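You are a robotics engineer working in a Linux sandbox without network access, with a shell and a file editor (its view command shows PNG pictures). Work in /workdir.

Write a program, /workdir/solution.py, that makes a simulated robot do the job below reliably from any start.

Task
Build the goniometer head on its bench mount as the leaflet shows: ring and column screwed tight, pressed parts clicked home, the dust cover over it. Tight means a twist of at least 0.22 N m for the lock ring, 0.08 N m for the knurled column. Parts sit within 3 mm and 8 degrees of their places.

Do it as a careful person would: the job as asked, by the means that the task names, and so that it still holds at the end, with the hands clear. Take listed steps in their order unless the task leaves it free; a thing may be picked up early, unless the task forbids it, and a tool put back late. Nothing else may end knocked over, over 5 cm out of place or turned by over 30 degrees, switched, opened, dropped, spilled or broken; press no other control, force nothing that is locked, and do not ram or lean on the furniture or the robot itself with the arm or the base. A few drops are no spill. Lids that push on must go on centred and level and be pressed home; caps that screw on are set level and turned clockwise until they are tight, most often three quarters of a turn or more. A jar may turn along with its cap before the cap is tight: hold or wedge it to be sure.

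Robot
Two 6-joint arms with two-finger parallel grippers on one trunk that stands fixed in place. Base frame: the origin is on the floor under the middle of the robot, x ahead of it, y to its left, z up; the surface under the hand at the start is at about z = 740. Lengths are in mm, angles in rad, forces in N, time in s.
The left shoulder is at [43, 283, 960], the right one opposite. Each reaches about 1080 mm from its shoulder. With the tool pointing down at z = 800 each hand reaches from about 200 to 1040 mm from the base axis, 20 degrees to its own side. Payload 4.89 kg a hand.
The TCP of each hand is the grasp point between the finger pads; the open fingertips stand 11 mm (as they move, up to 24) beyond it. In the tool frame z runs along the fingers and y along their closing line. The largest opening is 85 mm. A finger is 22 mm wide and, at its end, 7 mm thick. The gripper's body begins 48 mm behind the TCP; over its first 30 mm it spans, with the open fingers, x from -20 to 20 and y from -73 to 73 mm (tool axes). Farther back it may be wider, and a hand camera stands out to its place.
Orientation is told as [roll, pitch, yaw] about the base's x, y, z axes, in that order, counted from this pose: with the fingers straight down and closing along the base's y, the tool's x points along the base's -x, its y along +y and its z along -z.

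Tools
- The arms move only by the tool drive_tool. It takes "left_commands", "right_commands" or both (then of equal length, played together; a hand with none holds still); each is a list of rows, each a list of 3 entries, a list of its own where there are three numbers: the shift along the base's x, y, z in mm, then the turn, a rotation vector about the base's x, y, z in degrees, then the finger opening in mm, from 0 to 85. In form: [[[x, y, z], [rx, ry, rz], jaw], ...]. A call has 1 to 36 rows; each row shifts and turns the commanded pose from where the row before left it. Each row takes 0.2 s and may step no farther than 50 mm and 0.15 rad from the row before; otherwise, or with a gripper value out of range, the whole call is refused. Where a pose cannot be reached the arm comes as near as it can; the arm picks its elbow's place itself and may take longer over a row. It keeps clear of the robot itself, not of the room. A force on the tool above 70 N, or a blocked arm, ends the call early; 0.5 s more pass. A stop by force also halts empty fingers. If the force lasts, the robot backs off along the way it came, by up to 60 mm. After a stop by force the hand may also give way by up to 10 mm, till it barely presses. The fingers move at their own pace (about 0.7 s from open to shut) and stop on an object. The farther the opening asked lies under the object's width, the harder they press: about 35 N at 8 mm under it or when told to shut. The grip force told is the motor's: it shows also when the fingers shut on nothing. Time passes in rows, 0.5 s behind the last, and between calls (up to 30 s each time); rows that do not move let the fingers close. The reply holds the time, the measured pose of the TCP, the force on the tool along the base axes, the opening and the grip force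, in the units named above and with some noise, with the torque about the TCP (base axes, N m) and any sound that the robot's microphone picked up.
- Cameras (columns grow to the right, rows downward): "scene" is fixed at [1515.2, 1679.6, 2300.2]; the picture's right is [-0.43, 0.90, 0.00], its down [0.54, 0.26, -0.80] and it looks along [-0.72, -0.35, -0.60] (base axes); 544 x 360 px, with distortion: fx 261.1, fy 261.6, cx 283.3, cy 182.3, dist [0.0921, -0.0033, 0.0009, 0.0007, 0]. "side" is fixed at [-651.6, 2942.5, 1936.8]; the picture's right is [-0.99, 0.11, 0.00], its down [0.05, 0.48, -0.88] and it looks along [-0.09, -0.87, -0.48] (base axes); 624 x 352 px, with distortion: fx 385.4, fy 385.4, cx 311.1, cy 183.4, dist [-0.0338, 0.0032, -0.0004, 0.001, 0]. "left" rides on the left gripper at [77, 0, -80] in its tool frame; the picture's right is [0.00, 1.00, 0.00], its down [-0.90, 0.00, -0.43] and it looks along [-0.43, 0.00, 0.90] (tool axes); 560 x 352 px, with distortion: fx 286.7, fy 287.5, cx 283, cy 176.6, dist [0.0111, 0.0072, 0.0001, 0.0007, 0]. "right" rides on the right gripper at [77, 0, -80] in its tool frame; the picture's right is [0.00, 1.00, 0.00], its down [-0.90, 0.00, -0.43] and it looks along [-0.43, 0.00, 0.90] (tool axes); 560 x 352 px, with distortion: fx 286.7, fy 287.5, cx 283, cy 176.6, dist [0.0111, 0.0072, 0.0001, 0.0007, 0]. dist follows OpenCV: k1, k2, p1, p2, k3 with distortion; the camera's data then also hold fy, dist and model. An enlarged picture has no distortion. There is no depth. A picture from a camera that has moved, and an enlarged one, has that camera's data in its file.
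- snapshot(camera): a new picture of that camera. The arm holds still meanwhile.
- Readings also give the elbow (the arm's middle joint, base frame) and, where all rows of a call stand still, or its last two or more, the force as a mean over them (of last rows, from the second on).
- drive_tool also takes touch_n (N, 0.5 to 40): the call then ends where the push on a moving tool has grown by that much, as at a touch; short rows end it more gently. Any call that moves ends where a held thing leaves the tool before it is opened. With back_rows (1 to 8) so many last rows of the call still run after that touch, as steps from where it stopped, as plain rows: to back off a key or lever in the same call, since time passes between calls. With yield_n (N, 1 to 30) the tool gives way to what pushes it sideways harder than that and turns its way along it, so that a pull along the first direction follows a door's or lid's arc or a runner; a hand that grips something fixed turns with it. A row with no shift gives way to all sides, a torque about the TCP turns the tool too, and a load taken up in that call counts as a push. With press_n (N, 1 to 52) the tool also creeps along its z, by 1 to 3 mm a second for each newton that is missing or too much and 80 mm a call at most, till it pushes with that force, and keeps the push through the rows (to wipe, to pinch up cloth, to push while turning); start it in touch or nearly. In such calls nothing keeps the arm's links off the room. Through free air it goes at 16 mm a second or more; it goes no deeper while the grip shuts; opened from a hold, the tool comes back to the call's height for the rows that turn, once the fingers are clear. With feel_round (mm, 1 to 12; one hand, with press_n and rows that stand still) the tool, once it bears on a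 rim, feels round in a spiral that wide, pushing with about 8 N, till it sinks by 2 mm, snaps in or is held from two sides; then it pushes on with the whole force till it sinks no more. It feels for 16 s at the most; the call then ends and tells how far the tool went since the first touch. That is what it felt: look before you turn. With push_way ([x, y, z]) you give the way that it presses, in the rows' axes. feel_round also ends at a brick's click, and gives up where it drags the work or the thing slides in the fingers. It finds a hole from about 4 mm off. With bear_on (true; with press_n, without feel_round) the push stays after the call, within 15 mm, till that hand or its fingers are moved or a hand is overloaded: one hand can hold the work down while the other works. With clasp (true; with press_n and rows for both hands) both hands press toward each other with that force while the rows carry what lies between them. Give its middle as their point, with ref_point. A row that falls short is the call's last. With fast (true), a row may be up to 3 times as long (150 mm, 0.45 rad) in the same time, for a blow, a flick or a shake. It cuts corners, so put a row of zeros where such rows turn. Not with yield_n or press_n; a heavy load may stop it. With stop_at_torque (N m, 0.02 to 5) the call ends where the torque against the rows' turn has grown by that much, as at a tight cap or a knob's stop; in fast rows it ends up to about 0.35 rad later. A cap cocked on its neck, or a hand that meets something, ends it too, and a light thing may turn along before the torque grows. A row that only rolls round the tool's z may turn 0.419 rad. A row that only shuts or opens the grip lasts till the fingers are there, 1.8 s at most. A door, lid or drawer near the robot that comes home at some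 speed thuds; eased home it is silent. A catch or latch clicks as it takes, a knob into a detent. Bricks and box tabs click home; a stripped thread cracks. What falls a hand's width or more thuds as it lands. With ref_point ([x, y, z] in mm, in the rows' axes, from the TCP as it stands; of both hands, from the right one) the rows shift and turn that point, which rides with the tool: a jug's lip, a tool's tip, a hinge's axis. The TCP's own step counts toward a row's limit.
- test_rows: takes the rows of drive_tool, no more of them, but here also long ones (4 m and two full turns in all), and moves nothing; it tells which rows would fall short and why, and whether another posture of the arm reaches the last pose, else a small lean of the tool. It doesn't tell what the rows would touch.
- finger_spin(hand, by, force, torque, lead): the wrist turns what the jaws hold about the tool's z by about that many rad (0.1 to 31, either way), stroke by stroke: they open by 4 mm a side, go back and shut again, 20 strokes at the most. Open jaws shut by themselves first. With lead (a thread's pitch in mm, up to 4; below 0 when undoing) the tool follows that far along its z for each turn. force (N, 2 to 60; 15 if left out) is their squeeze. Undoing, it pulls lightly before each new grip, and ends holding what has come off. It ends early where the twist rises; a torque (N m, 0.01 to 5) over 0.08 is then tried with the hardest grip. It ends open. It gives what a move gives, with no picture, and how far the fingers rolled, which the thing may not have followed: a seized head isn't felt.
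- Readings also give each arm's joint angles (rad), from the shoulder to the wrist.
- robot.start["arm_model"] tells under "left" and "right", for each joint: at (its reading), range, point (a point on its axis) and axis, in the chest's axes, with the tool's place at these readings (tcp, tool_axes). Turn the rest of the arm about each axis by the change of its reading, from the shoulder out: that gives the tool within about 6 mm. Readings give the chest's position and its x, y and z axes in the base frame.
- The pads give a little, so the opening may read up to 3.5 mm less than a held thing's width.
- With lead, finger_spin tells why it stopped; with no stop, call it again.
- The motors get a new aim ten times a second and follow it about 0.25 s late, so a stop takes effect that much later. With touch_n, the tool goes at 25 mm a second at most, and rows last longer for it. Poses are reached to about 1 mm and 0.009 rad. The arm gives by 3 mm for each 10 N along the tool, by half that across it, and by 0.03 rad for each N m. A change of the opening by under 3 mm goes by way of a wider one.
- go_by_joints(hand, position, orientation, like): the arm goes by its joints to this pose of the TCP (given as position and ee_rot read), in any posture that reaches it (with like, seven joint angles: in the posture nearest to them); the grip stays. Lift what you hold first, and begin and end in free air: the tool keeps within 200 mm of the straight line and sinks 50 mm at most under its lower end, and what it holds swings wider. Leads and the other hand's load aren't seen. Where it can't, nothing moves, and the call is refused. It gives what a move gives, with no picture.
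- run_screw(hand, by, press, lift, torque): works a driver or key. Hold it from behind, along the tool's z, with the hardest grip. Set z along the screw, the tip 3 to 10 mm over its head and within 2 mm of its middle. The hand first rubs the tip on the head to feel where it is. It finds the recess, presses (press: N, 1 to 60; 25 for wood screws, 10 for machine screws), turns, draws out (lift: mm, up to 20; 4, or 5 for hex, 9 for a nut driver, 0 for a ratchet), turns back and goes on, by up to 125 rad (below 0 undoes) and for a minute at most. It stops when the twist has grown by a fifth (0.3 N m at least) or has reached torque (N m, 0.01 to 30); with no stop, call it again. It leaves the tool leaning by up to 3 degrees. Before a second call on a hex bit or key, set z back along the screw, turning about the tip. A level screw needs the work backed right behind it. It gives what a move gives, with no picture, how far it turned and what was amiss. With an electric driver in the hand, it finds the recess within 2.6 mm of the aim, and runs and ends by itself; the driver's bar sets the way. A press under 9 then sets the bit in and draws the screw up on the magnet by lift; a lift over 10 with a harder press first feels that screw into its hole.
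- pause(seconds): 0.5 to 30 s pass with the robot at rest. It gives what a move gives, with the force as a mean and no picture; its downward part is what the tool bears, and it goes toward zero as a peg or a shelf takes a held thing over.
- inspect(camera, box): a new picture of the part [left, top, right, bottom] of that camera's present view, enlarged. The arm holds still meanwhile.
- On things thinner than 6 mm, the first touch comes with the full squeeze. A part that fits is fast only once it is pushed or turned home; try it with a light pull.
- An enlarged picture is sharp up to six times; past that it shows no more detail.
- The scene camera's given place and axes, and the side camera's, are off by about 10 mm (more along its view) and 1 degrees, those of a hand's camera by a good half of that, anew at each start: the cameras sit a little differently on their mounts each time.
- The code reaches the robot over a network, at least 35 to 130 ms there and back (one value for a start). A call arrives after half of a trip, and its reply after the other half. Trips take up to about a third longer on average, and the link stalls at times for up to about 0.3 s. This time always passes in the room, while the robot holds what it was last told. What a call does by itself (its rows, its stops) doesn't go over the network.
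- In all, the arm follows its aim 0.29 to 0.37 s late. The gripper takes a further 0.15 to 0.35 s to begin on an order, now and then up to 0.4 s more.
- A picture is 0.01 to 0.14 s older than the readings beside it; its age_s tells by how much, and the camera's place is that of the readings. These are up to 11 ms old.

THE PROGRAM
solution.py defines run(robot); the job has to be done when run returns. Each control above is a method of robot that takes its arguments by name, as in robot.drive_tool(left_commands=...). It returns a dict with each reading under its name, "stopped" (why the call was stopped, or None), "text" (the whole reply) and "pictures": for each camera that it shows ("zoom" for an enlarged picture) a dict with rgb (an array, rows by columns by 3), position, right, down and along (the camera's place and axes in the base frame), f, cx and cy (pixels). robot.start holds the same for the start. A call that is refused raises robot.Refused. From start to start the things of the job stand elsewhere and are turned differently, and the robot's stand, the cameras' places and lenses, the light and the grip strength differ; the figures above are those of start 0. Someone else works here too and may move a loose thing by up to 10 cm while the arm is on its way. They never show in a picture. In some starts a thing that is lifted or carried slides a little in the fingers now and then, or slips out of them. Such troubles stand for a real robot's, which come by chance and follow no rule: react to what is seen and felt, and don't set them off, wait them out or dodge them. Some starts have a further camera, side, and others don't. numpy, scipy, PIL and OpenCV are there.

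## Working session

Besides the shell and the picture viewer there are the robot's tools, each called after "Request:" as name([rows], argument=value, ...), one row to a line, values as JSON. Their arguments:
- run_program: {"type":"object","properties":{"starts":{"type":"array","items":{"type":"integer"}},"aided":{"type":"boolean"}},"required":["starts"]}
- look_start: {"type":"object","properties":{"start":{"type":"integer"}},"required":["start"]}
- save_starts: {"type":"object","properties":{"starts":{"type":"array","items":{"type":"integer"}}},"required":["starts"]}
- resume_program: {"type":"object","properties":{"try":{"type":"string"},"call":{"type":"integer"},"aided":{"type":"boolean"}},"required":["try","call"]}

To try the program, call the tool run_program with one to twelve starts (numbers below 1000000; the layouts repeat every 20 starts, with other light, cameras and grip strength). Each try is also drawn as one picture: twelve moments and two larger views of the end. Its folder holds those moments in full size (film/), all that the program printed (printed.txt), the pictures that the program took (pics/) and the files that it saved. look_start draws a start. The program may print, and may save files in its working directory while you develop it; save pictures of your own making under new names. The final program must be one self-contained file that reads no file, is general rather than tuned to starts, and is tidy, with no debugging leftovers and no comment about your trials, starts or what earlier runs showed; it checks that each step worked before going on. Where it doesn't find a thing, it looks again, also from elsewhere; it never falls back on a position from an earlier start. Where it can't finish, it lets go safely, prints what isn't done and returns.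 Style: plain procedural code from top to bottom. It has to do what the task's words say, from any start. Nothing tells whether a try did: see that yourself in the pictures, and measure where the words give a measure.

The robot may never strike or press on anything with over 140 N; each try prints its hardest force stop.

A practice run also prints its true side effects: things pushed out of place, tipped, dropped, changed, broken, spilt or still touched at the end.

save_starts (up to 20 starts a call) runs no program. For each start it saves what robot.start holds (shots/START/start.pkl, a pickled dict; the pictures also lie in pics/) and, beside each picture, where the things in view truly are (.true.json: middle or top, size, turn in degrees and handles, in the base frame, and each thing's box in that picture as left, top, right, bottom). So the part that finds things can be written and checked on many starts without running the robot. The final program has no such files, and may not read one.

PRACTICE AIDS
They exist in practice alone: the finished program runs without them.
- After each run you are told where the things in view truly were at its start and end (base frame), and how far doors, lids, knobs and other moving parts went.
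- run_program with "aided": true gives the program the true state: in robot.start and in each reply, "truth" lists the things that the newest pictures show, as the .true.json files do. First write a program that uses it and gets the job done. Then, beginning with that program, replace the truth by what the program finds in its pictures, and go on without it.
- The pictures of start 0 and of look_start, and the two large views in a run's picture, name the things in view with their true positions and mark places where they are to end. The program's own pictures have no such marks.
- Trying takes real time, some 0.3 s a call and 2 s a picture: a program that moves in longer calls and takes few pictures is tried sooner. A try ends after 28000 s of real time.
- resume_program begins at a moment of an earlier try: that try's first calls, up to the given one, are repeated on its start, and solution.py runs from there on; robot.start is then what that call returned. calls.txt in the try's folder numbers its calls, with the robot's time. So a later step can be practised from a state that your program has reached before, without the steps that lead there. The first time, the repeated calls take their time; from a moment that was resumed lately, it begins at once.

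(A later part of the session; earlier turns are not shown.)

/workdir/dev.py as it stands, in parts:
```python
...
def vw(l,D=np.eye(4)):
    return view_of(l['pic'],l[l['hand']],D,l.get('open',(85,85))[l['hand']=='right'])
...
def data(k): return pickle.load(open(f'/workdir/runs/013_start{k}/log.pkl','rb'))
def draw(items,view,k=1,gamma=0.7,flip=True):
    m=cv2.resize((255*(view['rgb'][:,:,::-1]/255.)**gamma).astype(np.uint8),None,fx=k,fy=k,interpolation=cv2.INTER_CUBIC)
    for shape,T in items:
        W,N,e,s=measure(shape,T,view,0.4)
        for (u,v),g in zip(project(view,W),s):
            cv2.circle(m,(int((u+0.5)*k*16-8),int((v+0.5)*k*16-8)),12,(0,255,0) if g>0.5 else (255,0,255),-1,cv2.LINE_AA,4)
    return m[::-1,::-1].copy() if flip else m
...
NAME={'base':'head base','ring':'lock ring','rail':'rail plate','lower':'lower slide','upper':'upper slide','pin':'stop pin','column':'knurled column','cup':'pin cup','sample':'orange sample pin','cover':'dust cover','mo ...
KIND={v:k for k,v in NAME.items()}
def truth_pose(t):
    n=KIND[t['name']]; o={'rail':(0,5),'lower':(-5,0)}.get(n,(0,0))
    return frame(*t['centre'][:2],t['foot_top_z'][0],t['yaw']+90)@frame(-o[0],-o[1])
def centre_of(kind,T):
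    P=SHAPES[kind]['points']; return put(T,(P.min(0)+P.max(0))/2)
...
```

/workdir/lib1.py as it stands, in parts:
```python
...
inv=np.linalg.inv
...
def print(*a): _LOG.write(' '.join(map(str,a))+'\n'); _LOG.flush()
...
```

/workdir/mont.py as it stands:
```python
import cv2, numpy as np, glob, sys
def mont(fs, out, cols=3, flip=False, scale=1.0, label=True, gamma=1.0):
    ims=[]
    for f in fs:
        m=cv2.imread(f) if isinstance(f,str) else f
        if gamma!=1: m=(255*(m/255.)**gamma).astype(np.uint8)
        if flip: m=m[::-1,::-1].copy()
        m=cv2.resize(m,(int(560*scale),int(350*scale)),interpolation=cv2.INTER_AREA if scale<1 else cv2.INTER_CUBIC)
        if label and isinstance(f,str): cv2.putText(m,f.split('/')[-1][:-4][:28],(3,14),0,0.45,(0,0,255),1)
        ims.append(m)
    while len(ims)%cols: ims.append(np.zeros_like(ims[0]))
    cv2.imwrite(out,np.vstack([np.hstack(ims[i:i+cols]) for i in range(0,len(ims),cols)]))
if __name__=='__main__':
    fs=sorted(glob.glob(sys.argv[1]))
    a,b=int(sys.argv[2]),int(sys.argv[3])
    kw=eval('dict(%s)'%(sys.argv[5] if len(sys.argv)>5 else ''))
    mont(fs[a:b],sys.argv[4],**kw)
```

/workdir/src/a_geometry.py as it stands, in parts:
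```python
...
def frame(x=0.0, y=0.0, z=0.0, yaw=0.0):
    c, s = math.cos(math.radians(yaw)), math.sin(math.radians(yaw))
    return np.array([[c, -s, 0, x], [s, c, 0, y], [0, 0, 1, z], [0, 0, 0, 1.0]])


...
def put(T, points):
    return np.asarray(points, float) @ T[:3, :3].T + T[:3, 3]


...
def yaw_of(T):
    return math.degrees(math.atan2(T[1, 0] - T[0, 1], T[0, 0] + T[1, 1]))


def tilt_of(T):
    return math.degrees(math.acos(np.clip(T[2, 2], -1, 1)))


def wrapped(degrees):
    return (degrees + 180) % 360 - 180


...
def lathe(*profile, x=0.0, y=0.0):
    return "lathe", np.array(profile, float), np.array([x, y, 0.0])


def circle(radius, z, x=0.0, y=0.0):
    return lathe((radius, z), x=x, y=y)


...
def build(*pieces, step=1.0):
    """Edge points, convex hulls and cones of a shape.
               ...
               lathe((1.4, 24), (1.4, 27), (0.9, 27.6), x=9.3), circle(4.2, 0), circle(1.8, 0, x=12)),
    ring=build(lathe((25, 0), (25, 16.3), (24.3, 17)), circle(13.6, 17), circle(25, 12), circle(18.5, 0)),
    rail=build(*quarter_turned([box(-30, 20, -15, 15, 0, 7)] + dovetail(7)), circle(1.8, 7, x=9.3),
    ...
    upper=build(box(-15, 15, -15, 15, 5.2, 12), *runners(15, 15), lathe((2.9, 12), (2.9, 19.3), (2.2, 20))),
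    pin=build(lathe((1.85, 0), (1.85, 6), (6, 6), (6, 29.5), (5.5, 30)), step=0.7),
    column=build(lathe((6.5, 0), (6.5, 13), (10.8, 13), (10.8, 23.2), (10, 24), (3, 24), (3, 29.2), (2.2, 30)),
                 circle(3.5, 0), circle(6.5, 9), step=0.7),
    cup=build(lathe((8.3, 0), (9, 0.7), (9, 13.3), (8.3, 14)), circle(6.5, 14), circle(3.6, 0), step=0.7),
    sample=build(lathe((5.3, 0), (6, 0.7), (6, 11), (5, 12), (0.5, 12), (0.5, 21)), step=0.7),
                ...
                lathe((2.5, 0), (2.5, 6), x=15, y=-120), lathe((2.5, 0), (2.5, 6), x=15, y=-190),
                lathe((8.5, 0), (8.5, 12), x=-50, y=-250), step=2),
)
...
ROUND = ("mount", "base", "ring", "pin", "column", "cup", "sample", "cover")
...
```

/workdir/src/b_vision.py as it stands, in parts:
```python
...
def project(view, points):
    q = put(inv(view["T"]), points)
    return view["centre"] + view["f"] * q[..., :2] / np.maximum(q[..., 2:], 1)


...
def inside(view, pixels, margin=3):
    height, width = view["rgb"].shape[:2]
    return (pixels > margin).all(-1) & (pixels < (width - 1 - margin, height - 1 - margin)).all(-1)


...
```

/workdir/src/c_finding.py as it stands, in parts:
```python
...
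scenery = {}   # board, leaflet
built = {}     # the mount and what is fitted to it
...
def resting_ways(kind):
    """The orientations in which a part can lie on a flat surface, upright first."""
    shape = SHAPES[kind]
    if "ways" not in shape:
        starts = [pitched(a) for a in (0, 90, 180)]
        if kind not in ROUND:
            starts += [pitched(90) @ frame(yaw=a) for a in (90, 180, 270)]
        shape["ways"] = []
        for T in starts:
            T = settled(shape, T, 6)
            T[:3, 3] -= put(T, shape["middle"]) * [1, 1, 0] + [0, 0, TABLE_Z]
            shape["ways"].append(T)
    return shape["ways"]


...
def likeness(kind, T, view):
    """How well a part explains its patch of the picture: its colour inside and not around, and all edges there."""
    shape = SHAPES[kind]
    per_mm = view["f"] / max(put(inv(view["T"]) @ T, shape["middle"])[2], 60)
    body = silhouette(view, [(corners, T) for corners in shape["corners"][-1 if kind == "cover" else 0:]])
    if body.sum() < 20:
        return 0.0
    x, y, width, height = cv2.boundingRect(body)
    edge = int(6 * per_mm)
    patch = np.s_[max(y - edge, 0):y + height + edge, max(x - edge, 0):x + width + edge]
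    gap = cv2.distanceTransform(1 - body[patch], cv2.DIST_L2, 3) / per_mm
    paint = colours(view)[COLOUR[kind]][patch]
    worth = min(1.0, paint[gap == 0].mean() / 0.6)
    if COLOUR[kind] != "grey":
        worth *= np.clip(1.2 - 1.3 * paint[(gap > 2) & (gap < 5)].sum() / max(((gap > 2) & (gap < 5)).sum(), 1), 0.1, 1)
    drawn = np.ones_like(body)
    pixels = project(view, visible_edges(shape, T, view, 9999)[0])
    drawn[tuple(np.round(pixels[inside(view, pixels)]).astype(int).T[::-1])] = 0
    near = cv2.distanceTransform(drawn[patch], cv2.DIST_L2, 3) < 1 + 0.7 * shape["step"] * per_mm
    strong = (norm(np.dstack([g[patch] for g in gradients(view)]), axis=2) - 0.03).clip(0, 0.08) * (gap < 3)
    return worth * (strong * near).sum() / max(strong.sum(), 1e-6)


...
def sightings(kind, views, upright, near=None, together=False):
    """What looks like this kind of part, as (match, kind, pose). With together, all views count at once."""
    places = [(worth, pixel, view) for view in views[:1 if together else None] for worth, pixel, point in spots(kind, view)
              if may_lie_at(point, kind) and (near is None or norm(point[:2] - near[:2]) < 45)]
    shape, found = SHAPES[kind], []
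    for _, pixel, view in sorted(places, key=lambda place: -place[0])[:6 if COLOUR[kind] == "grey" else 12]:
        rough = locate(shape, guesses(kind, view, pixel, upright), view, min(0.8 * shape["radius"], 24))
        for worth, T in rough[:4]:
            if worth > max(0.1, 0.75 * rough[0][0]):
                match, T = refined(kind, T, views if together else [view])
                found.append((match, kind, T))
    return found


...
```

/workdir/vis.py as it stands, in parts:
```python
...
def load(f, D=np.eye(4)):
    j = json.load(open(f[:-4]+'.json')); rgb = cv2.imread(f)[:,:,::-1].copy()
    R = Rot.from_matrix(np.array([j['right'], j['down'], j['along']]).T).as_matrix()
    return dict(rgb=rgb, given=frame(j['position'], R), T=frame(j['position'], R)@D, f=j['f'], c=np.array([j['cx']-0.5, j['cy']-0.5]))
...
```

View /workdir/v/a.png

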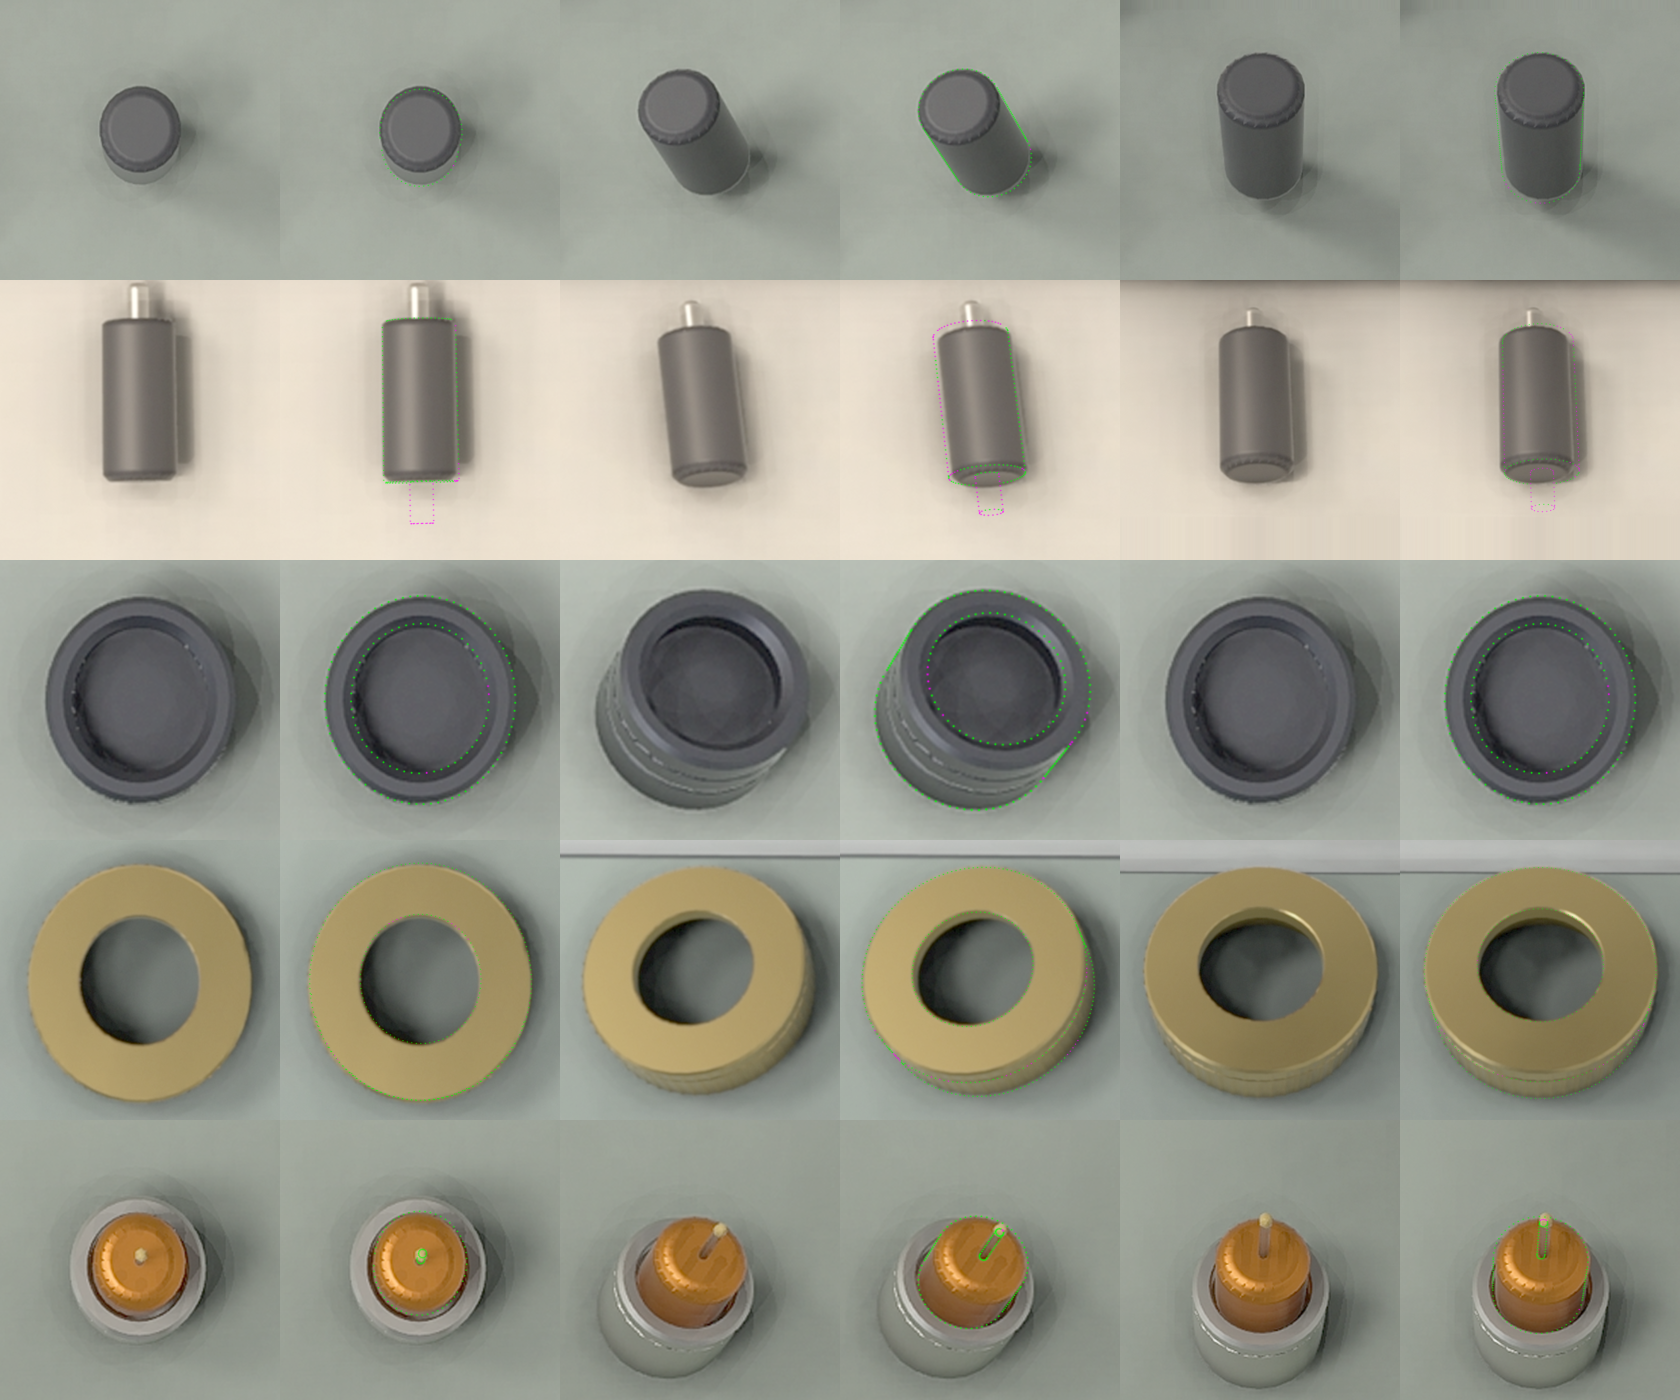

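```bash
cd /workdir && python3 - <<'E'
s=open('/workdir/src/a_geometry.py').read()
s=s.replace('lathe((1.85, 0), (1.85, 6), (6, 6), (6, 29.5), (5.5, 30))','lathe((1.85, 0), (1.85, 6), (5.3, 6), (6, 6.7), (6, 29.2), (5.2, 30))')
s=s.replace('lathe((25, 0), (25, 16.3), (24.3, 17))','lathe((25, 0), (25, 16.6), (24.6, 17))')
s=s.replace('lathe((8.5, 0), (8.5, 12), x=-50, y=-250), step=2)','lathe((8.7, 0), (8.7, 12), x=-50, y=-250), circle(8.7, 16, x=-50, y=-250), step=2)')
s=s.replace('lathe((8.3, 0), (9, 0.7), (9, 13.3), (8.3, 14))','lathe((8.5, 0), (9, 0.5), (9, 13.5), (8.5, 14))')
open('/workdir/src/a_geometry.py','w').write(s)
s=open('/workdir/src/c_finding.py').read()
s=s.replace('for a in (0, 90, 180)]','for a in (0, 90, 166)]')
s=s.replace('''    drawn[tuple(np.round(pixels[inside(view, pixels)])''','''    worth *= inside(view, project(view, put(T, shape["points"]))).mean() ** 3
    drawn[tuple(np.round(pixels[inside(view, pixels)])''')
s=s.replace('''                found.append((match, kind, T))''','''                found.append((match * (1 if upright else 0.85), kind, T))''')
open('/workdir/src/c_finding.py','w').write(s)
E
cat > f6.py <<'E'
from dev import *
Ds=pickle.load(open('D.pkl','rb'))
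only=[a for a in sys.argv[1:] if not a.isdigit()]
for k in [int(a) for a in sys.argv[1:] if a.isdigit()]:
    L=data(k); tr={t['name']:t for t in L[-1]['truth']}; built['mount']=truth_pose(tr['bench mount']); scenery['board']=built['mount']; o=[]
    l=tr['goniometer head leaflet']; scenery['leaflet']=frame(*l['centre'][:2],740,l['yaw']+90)@frame(-94)
    for i,l in enumerate(L):
        if l['tag'][0]!='A': continue
        t=l['tag'][1]; kind=KIND[t['name']]; vs=[vw(x,Ds[k,l['hand']]) for x in L[i:i+2]]; t0=time.time()
        if only and kind not in only: continue
        near=np.array(t['centre'])
        f=sightings(kind,vs,True,near,True)+(sightings(kind,vs,False,near,True) if kind!='cover' else [])
        if not f: o.append(kind+' NONE'); continue
        q,_,T=max(f,key=lambda f:f[0])
        q2=max([x[0] for x in f if norm((inv(T)@x[2])[:3,2]-[0,0,1])>0.4 or (kind not in ROUND and abs(wrapped(2*yaw_of(inv(T)@x[2])))>30)],default=0)
        d=centre_of(kind,T)-near; dt=tilt_of(T)-t['tilt']; dy=0 if kind in ROUND else wrapped(yaw_of(T)-t['yaw']-90)
        if kind=='upper': dy=wrapped(2*dy)/2
        o.append('%s %.2f/%.2f%s'%(kind[:3],q,q2,' BAD(%.1f,%.1f,%.1f t%.0f/%d y%.0f)'%(*d,dt,t['tilt'],dy) if np.abs(d).max()>1.0 or abs(dt)>2 or abs(dy)>2 else '')+(' %.0fs'%(time.time()-t0) if time.time()-t0>8 else ''))
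    print(k,' | '.join(o),flush=True)
E
cat > par.sh <<'E'
#!/bin/bash
export OMP_NUM_THREADS=1 OPENBLAS_NUM_THREADS=1
s=$1; shift
timeout 540 python3 $s 100 101 103 104 106 107 "$@" > o1.txt 2>&1 &
timeout 540 python3 $s 109 114 115 116 117 118 "$@" > o2.txt 2>&1; wait; cat o1.txt o2.txt
E
chmod +x par.sh; time ./par.sh f6.py
```

```text
100 bas 0.35/0.12 | rin 0.39/0.17 | upp 0.56/0.55 BAD(0.2,-0.4,0.0 t0/0 y90) | low 0.42/0.24 BAD(0.2,-0.2,2.0 t1/0 y-0) | rai 0.45/0.15 | pin 0.37/0.19 | cov 0.57/0.00 BAD(0.3,0.5,-3.5 t-0/7 y0) | sam 0.23/0.10 | pin 0.41/0.21 | cup 0.27/0.18 | col 0.41/0.17
101 upp 0.57/0.54 BAD(-0.4,-0.2,-1.1 t2/0 y-0) | cup 0.35/0.18 | low 0.45/0.19 | pin 0.37/0.21 | rin 0.43/0.19 | bas 0.35/0.11 | pin 0.34/0.20 | col 0.44/0.18 | sam 0.31/0.10 | rai 0.48/0.25 | cov 0.51/0.00 BAD(0.0,-0.1,-3.6 t-0/8 y0)
103 low 0.39/0.21 BAD(-0.6,0.7,1.9 t-4/14 y1) | pin 0.38/0.24 | rai 0.41/0.13 | rin 0.46/0.21 | cov 0.49/0.00 BAD(0.4,-0.5,-3.3 t0/7 y0) | upp 0.52/0.50 BAD(-0.6,-0.0,1.8 t3/17 y1) | cup 0.19/0.11 BAD(-1.3,-0.1,-3.0 t-29/29 y0) | sam 0.24/0.10 | col 0.42/0.20 | pin 0.40/0.23 | bas 0.40/0.12
104 cup 0.30/0.14 | bas 0.29/0.09 | rai 0.50/0.19 | low 0.46/0.19 | rin 0.40/0.17 | pin 0.32/0.20 BAD(0.7,0.1,-1.1 t2/0 y0) | cov 0.55/0.00 BAD(-0.4,-0.2,-3.3 t0/0 y0) | pin 0.39/0.21 | sam 0.24/0.11 | upp 0.59/0.55 | col 0.43/0.24
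106 upp 0.43/0.41 BAD(-0.6,0.4,2.0 t-2/13 y1) | rai 0.33/0.15 BAD(0.0,1.2,-0.5 t-1/12 y-0) | col 0.30/0.15 | low 0.33/0.19 BAD(0.1,1.3,0.5 t0/0 y1) | rin 0.37/0.16 | bas 0.36/0.11 | pin 0.19/0.15 BAD(0.6,-0.4,1.8 t8/90 y0) | sam 0.22/0.10 | cup 0.28/0.16 | cov 0.51/0.00 BAD(0.3,-0.2,-3.3 t1/0 y0) | pin 0.23/0.20
107 pin 0.38/0.21 | rin 0.44/0.00 | upp 0.62/0.61 | col 0.40/0.13 | bas 0.35/0.13 | low 0.45/0.20 | rai 0.42/0.21 | sam 0.30/0.11 | pin 0.39/0.21 | cov 0.56/0.00 BAD(0.6,0.9,-4.3 t1/0 y0) | cup 0.24/0.19
109 upp 0.59/0.57 BAD(-0.1,0.6,0.0 t0/0 y-90) | pin 0.35/0.20 | bas 0.36/0.12 | rin 0.38/0.16 | low 0.55/0.20 | rai 0.45/0.19 | cup 0.35/0.18 | pin 0.26/0.26 | sam 0.24/0.11 | col 0.38/0.23 | cov 0.44/0.00 BAD(-0.8,-0.1,-3.7 t-1/7 y0)
114 rin 0.51/0.00 | upp 0.55/0.54 BAD(-0.3,0.5,-0.0 t0/0 y-90) | bas 0.34/0.14 | low 0.50/0.12 | rai 0.39/0.17 10s | pin 0.39/0.25 BAD(0.8,0.3,-1.0 t1/0 y0) | sam 0.28/0.11 | pin 0.38/0.21 BAD(0.9,0.2,-1.3 t1/0 y0) | cup 0.35/0.20 | cov 0.45/0.00 BAD(-0.3,-0.0,-3.9 t-0/12 y0) | col 0.20/0.07
115 rin 0.25/0.09 | upp 0.42/0.42 | bas 0.30/0.11 | pin 0.27/0.18 | sam 0.28/0.10 | cup 0.34/0.19 | rai 0.50/0.15 | pin 0.45/0.22 | col 0.45/0.19 | cov 0.58/0.00 BAD(0.1,-0.0,-4.1 t0/0 y0) | low 0.56/0.18
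116 upp 0.31/0.31 BAD(0.3,0.1,3.7 t1/0 y-1) | col 0.37/0.14 | cup 0.26/0.13 | bas 0.32/0.11 | rin 0.43/0.18 | low 0.46/0.18 | pin 0.18/0.16 | pin 0.23/0.05 | sam 0.23/0.10 | cov 0.62/0.00 BAD(-0.5,-0.5,-3.0 t1/0 y0) | rai 0.36/0.17 BAD(0.1,-0.9,-2.5 t6/0 y-1)
117 pin 0.28/0.17 BAD(-0.3,1.9,-0.3 t2/0 y0) | low 0.33/0.13 BAD(-0.6,1.6,-0.4 t-0/13 y0) | upp 0.44/0.41 BAD(-0.1,1.7,-1.3 t0/0 y1) | rin 0.34/0.12 | pin 0.41/0.20 | bas 0.37/0.11 | sam 0.35/0.09 | cup 0.35/0.19 | col 0.44/0.17 | rai 0.51/0.21 | cov 0.58/0.00 BAD(0.5,-0.4,-3.8 t0/0 y0)
118 upp 0.49/0.48 | rin 0.23/0.00 | low 0.42/0.21 | rai 0.51/0.18 | cup 0.35/0.18 | col 0.42/0.17 | sam 0.26/0.10 | pin 0.42/0.25 | bas 0.36/0.14 | cov 0.54/0.00 BAD(0.2,-0.7,-3.6 t1/0 y0) | pin 0.28/0.18
real	2m4.467s
user	4m3.037s
sys	0m1.606s
```

```bash
cd /workdir && cat > f7.py <<'E'
from dev import *
Ds=pickle.load(open('D.pkl','rb')); ims=[]
for k,kind in ((104,'cover'),(103,'cup'),(109,'pin'),(107,'cup'),(114,'column')):
    L=data(k); ls=[l for l in L if l['tag'][0] in 'ABC' and l['tag'][1]['name']==NAME[kind] and (kind=='cover' or l['tag'][1]['tilt']>20)]
    for l in ls[:2]:
        v=vw(l,Ds[k,l['hand']]); m=draw([(SHAPES[kind],truth_pose(l['tag'][1]))] if kind=='cover' else [],v,k=3,gamma=0.6)
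        if kind!='cover':
            c=(np.array([559,349])-project(v,l['tag'][1]['centre']))*3; m=cv2.getRectSubPix(m,(672,420),tuple(map(float,c)))
        ims.append(m)
top=np.hstack([cv2.resize(m,(840,525),interpolation=cv2.INTER_AREA) for m in ims[:2]])
rest=[cv2.resize(m,(420,262),interpolation=cv2.INTER_AREA) for m in ims[2:]]
cv2.imwrite('v/a.png',np.vstack([top,np.hstack(rest[:4]),np.hstack(rest[4:])]))
sets=[]
for k in (104,107,106,117):
    ls=[l for l in data(k) if l['tag'][0] in 'AB' and l['tag'][1]['name']=='dust cover']; sets.append((truth_pose(ls[0]['tag'][1]),[vw(l,Ds[k,l['hand']]) for l in ls]))
for name,f,rs,zs in (('top',lambda r,z:build(lathe((r,z-0.1),(r,z))),(37,38,39),range(136,148)),('knob',lambda r,z:build(lathe((r,z-0.1),(r,z))),(9,9.5,10,10.5),range(154,163)),('knobfoot',lambda r,z:build(lathe((r,z),(r,z+12))),(10,),range(136,148))):
    print(name,sorted([(round(np.mean([fit(f(r,z),T,vs,(.5,.5,.001,1e-5,1e-5,1e-5),(1,.6))[1] for T,vs in sets]),2),r,z) for r in rs for z in zs])[::-1][:4])
E
python3 f7.py
```

```text
top [(np.float64(0.69), 39, 141), (np.float64(0.59), 39, 142), (np.float64(0.56), 39, 140), (np.float64(0.48), 39, 139)]
knob [(np.float64(0.83), 10, 158), (np.float64(0.77), 10, 159), (np.float64(0.72), 10, 157), (np.float64(0.65), 10, 160)]
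knobfoot [(np.float64(0.71), 10, 146), (np.float64(0.66), 10, 147), (np.float64(0.64), 10, 145), (np.float64(0.59), 10, 142)]
```

View /workdir/v/a.png

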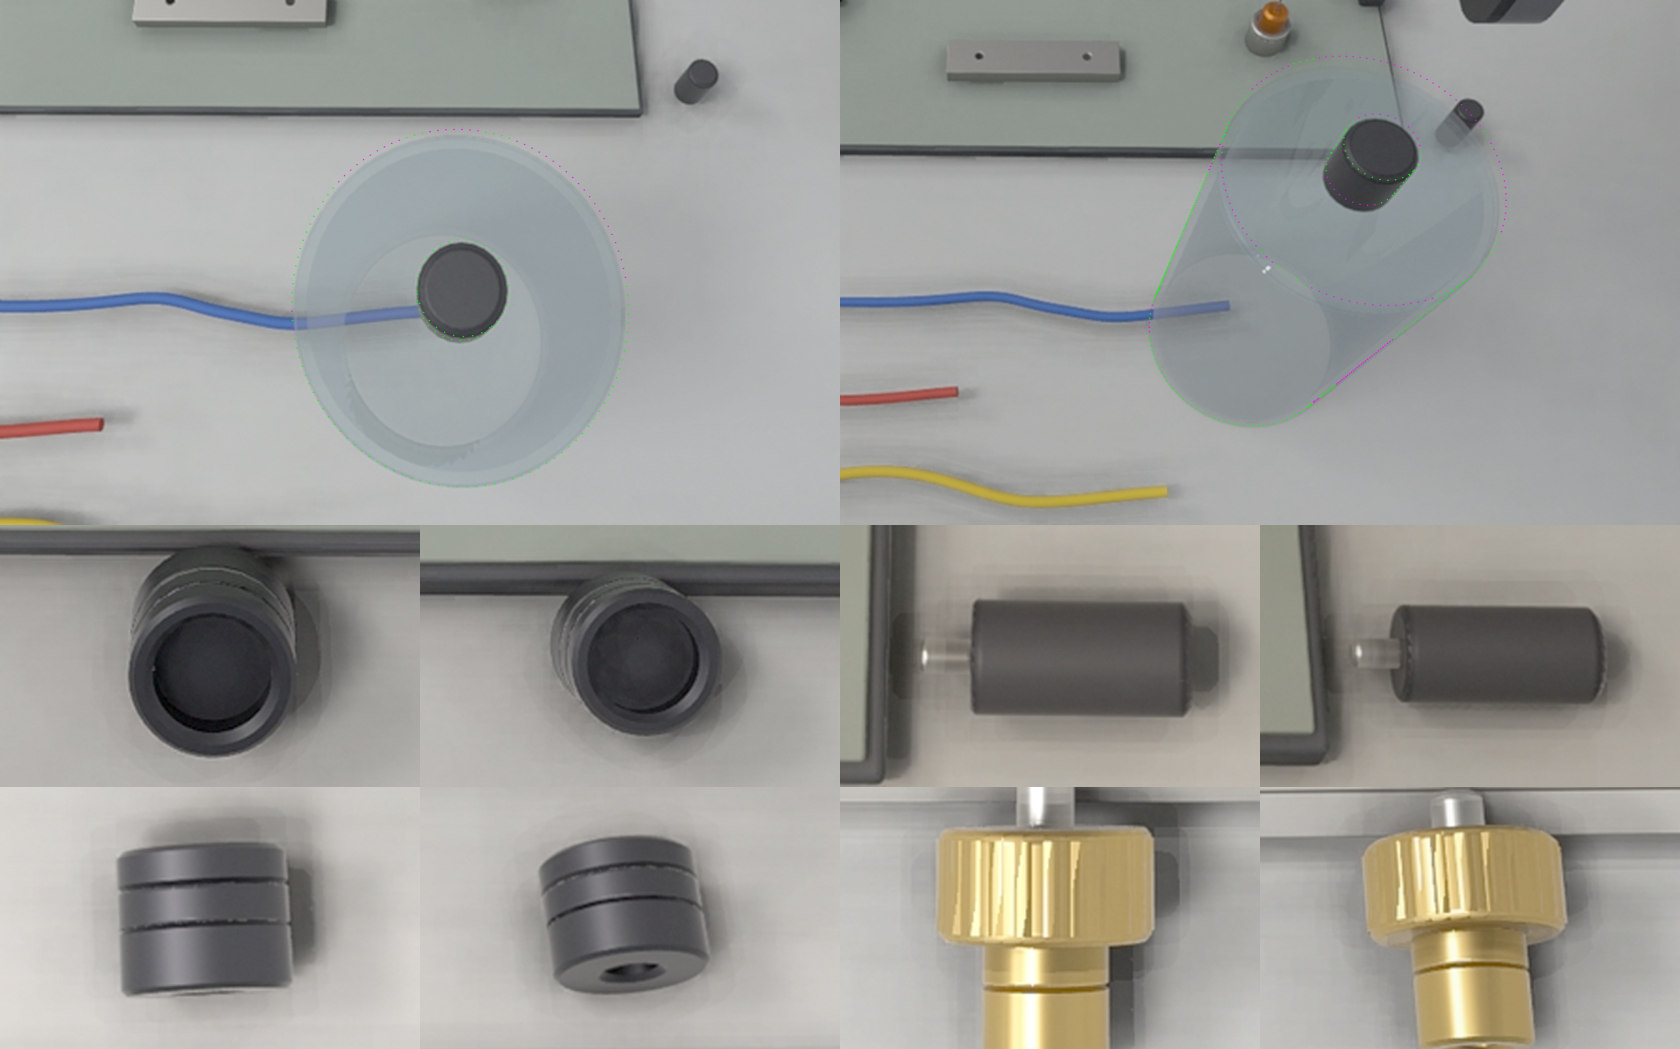

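```bash
cd /workdir && ls && wc -l src/*.py && cat src/a_geometry.py
```

```text
D.pkl
c1.py
c10.py
c2.py
c3.py
c4.py
c5.py
c6.py
c7.py
c8.py
c9.py
cal0.py
cal1.py
cal2.py
dev.py
dims.py
e1.py
e2.py
e3.py
f1.py
f2.py
f3.py
f4.py
f5.py
f6.py
f7.py
lay.py
lib0.py
lib1.py
lib2.py
models.py
mont.py
o1.txt
o2.txt
p.out
par.sh
pics
runs
s1.py
s2.py
short.sh
shots
solution.py
src
start0
v
vis.py
  190 src/a_geometry.py
  191 src/b_vision.py
  214 src/c_finding.py
  595 total
"""Builds the goniometer head on its bench mount and puts the dust cover over it.

Things are found by fitting edge models to the hand cameras' pictures. Poses are 4 x 4
matrices in the base frame, lengths are in mm, and a part's origin is the middle of its foot.
"""
import itertools
import math

import cv2
import numpy as np
from numpy.linalg import inv, norm
from scipy.spatial import ConvexHull
from scipy.spatial.transform import Rotation


# ---------------------------------------------------------------- poses

def frame(x=0.0, y=0.0, z=0.0, yaw=0.0):
    c, s = math.cos(math.radians(yaw)), math.sin(math.radians(yaw))
    return np.array([[c, -s, 0, x], [s, c, 0, y], [0, 0, 1, z], [0, 0, 0, 1.0]])


def turned(rotation, about=(0, 0, 0)):
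    """The pose change that turns by a rotation vector (rad) about a point."""
    T = np.eye(4)
    T[:3, :3] = Rotation.from_rotvec(rotation).as_matrix()
    T[:3, 3] = about - T[:3, :3] @ about
    return T


def pitched(degrees):
    return turned([0, math.radians(degrees), 0])


def put(T, points):
    return np.asarray(points, float) @ T[:3, :3].T + T[:3, 3]


def rotation_of(T):
    return Rotation.from_matrix(T[:3, :3]).as_rotvec()


def yaw_of(T):
    return math.degrees(math.atan2(T[1, 0] - T[0, 1], T[0, 0] + T[1, 1]))


def tilt_of(T):
    return math.degrees(math.acos(np.clip(T[2, 2], -1, 1)))


def wrapped(degrees):
    return (degrees + 180) % 360 - 180


def onto(a, b):
    """The shortest rotation vector that takes direction a to direction b."""
    axis = np.cross(a, b)
    return axis / max(norm(axis), 1e-9) * math.atan2(norm(axis), np.dot(a, b))


# ---------------------------------------------------------------- shapes

def lathe(*profile, x=0.0, y=0.0):
    return "lathe", np.array(profile, float), np.array([x, y, 0.0])


def circle(radius, z, x=0.0, y=0.0):
    return lathe((radius, z), x=x, y=y)


def solid(corners):
    return "solid", np.array(corners, float), np.zeros(3)


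def box(x0, x1, y0, y1, z0, z1):
    return solid(list(itertools.product((x0, x1), (y0, y1), (z0, z1))))


def quarter_turned(pieces):
    R = frame(yaw=-90)
    return [(kind, put(R, data) if kind == "solid" else data, put(R, at)) for kind, data, at in pieces]


def build(*pieces, step=1.0):
    """Edge points, convex hulls and cones of a shape.

    An edge row holds point, direction and the normals of the two faces beside it. Only a
    chamfer's edges keep those normals: they count only where they form the outline.
    """
    edges, hulls, cones, corners = [], [], [], []
    for kind, data, at in pieces:
        if kind == "solid":
            hull = ConvexHull(data)
            corners.append(data)
            for i, k in itertools.product(range(len(hull.simplices)), range(3)):
                j = hull.neighbors[i, k]
                if j > i and hull.equations[i, :3] @ hull.equations[j, :3] < 0.995:
                    edges.append(straight_edge(*data[np.delete(hull.simplices[i], k)], step))
            continue
        sides = np.diff(np.vstack([(0, data[0, 1]), data, (0, data[-1, 1])]), axis=0)
        for i, (r, z) in enumerate(data):
            out = ring_of(max(16, int(2 * np.pi * r / step)))
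            chamfer = len(data) > 1 and any(s.all() and norm(s) < 2.2 for s in sides[i:i + 2])
            faces = [chamfer * (out * dz - [0, 0, dr]) for dr, dz in sides[i:i + 2]]
            edges.append(np.hstack([at + out * r + [0, 0, z], np.cross([0, 0, 1], out), *faces]))
        for (r0, z0), (r1, z1) in zip(data, data[1:]):
            if z1 > z0:
                cones.append((at, r0, z0, r1, z1))
                corners.append(np.vstack([at + ring_of(24) * r + [0, 0, z] for r, z in ((r0, z0), (r1, z1))]))
    hulls = [np.unique(ConvexHull(c).equations.round(5), axis=0) for c in corners]
    weights = [ConvexHull(c).volume for c in corners]
    middle = np.average([c.mean(0) for c in corners], axis=0, weights=weights)
    edges = np.vstack(edges)
    return dict(edges=edges, points=edges[:, :3], hulls=hulls, cones=cones, corners=corners, step=step,
                bounds=[(c.min(0), c.max(0)) for c in corners], middle=middle,
                radius=norm(edges[:, :3] - middle, axis=1).max())


def ring_of(count):
    a = np.arange(count) * 2 * np.pi / count
    return np.c_[np.cos(a), np.sin(a), 0 * a]


def straight_edge(a, b, step):
    count = max(2, int(norm(b - a) / step))
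    rows = np.zeros((count, 12))
    rows[:, :3] = a + np.outer((np.arange(count) + 0.5) / count, b - a)
    rows[:, 3:6] = (b - a) / norm(b - a)
    return rows


def dovetail(z):
    """What a slide runs on: end wall, dovetail and the hole for the stop pin."""
    section = ((15, 4.7, 0), (15, 7, 5), (-10, 4.7, 0), (-10, 7, 5), (-15, 3, 0), (-15, 4.5, 3))
    ridge = solid([(x, side * y, z + h) for side in (-1, 1) for x, y, h in section])
    return [box(15, 20, -15, 15, z, z + 7), ridge, circle(2.1, z, x=-21.5)]


def runners(left, right):
    return [solid([(x, side * y, z) for x in (-15, 15) for y, z in ((4.9, 0), (7.6, 5.2), (end, 0), (end, 5.2))])
            for side, end in ((1, left), (-1, right))]


SHAPES = dict(
    mount=build(lathe((55, 0), (55, 11.2), (54.2, 12), (35.2, 12), (35.2, 18.4), (34, 20), (17.9, 20), (17.9, 31.6),
                      (4, 32), (4, 37), (3, 38)),
                lathe((1.4, 32), (1.4, 35), (0.9, 35.6), x=12), box(-51.3, -41.7, -15.15, 15.15, 12.2, 12.3)),
    base=build(lathe((18, 0), (18, 6), (13, 6), (13, 23), (12, 24), (4, 24), (4, 29), (3, 30)),
               lathe((1.4, 24), (1.4, 27), (0.9, 27.6), x=9.3), circle(4.2, 0), circle(1.8, 0, x=12)),
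    ring=build(lathe((25, 0), (25, 16.6), (24.6, 17)), circle(13.6, 17), circle(25, 12), circle(18.5, 0)),
    rail=build(*quarter_turned([box(-30, 20, -15, 15, 0, 7)] + dovetail(7)), circle(1.8, 7, x=9.3),
               circle(4.2, 0), circle(1.8, 0, x=9.3), circle(2.1, 0, y=21.5)),
    lower=build(box(-30, 20, -15, 15, 5.2, 12), *dovetail(12), *quarter_turned(runners(20, 30))),
    upper=build(box(-15, 15, -15, 15, 5.2, 12), *runners(15, 15), lathe((2.9, 12), (2.9, 19.3), (2.2, 20))),
    pin=build(lathe((1.85, 0), (1.85, 6), (5.3, 6), (6, 6.7), (6, 29.2), (5.2, 30)), step=0.7),
    column=build(lathe((6.5, 0), (6.5, 13), (10.8, 13), (10.8, 23.2), (10, 24), (3, 24), (3, 29.2), (2.2, 30)),
                 circle(3.5, 0), circle(6.5, 9), step=0.7),
    cup=build(lathe((8.5, 0), (9, 0.5), (9, 13.5), (8.5, 14)), circle(6.5, 14), circle(3.6, 0), step=0.7),
    sample=build(lathe((5.3, 0), (6, 0.7), (6, 11), (5, 12), (0.5, 12), (0.5, 21)), step=0.7),
    cover=build(lathe((39, 0), (39, 145), (10, 145), (10, 160)), step=2),
    leaflet=build(solid([(x + d, y, z) for x, z in ((0, 0), (96, 265)) for d in (0, 1) for y in (-210, 210)]), step=4),
    board=build(box(-110, 150, -310, 310, -8, 0), box(-30, 70, 298, 310, 0, 16), box(-30, 70, -310, -298, 0, 16),
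                box(-74, -56, -180, -100, 0, 8), box(-72.5, -57.5, 125.5, 160.5, 0, 8),
                lathe((2.5, 0), (2.5, 6), x=15, y=-120), lathe((2.5, 0), (2.5, 6), x=15, y=-190),
                lathe((8.7, 0), (8.7, 12), x=-50, y=-250), circle(8.7, 16, x=-50, y=-250), step=2),
)
KEY = build(lathe((1.4, 24), (1.4, 27), (0.9, 27.6), x=9.3), step=0.3)
ROUND = ("mount", "base", "ring", "pin", "column", "cup", "sample", "cover")
COLOUR = dict(mount="black", base="grey", ring="gold", rail="grey", lower="blue", upper="red", pin="dark",
              column="gold", cup="dark", sample="orange", cover="dark")
TABLE_Z, BOARD_Z = 740.0, 748.0
PAD = 130
SURE = 0.62

CAMERA = frame(77, 0, -80) @ pitched(-25.47) @ frame(yaw=90)


def fingertip(opening):
    """How far the fingertips stand beyond the TCP."""
    return np.interp(opening, (0, 12, 20, 30, 40, 50, 60, 85), (23.9, 24.3, 24.1, 23.5, 22.3, 20.7, 18.8, 10.8))


def hand_boxes(opening):
    """The hand in the tool frame as rows of x0, x1, y0, y1, z0, z1."""
    y, z = opening / 2, fingertip(opening)
    return np.array([
        (-11, 11, y, y + 7.5, z - 40, z), (-11, 11, -y - 7.5, -y, z - 40, z),
        (-11, 11, y, y + 14, z - 40, z - 6), (-11, 11, -y - 14, -y, z - 40, z - 6),
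        (-14, 14, -y - 32, y + 32, -90, z - 40), (-20, 20, -y / 2 - 51, y / 2 + 51, -90, z - 54),
        (-20, 20, -y / 4 - 64, y / 4 + 64, -100, z - 68), (-55, 98, -20, 20, -130, -82), (-40, 40, -40, 40, -280, -100)])
```

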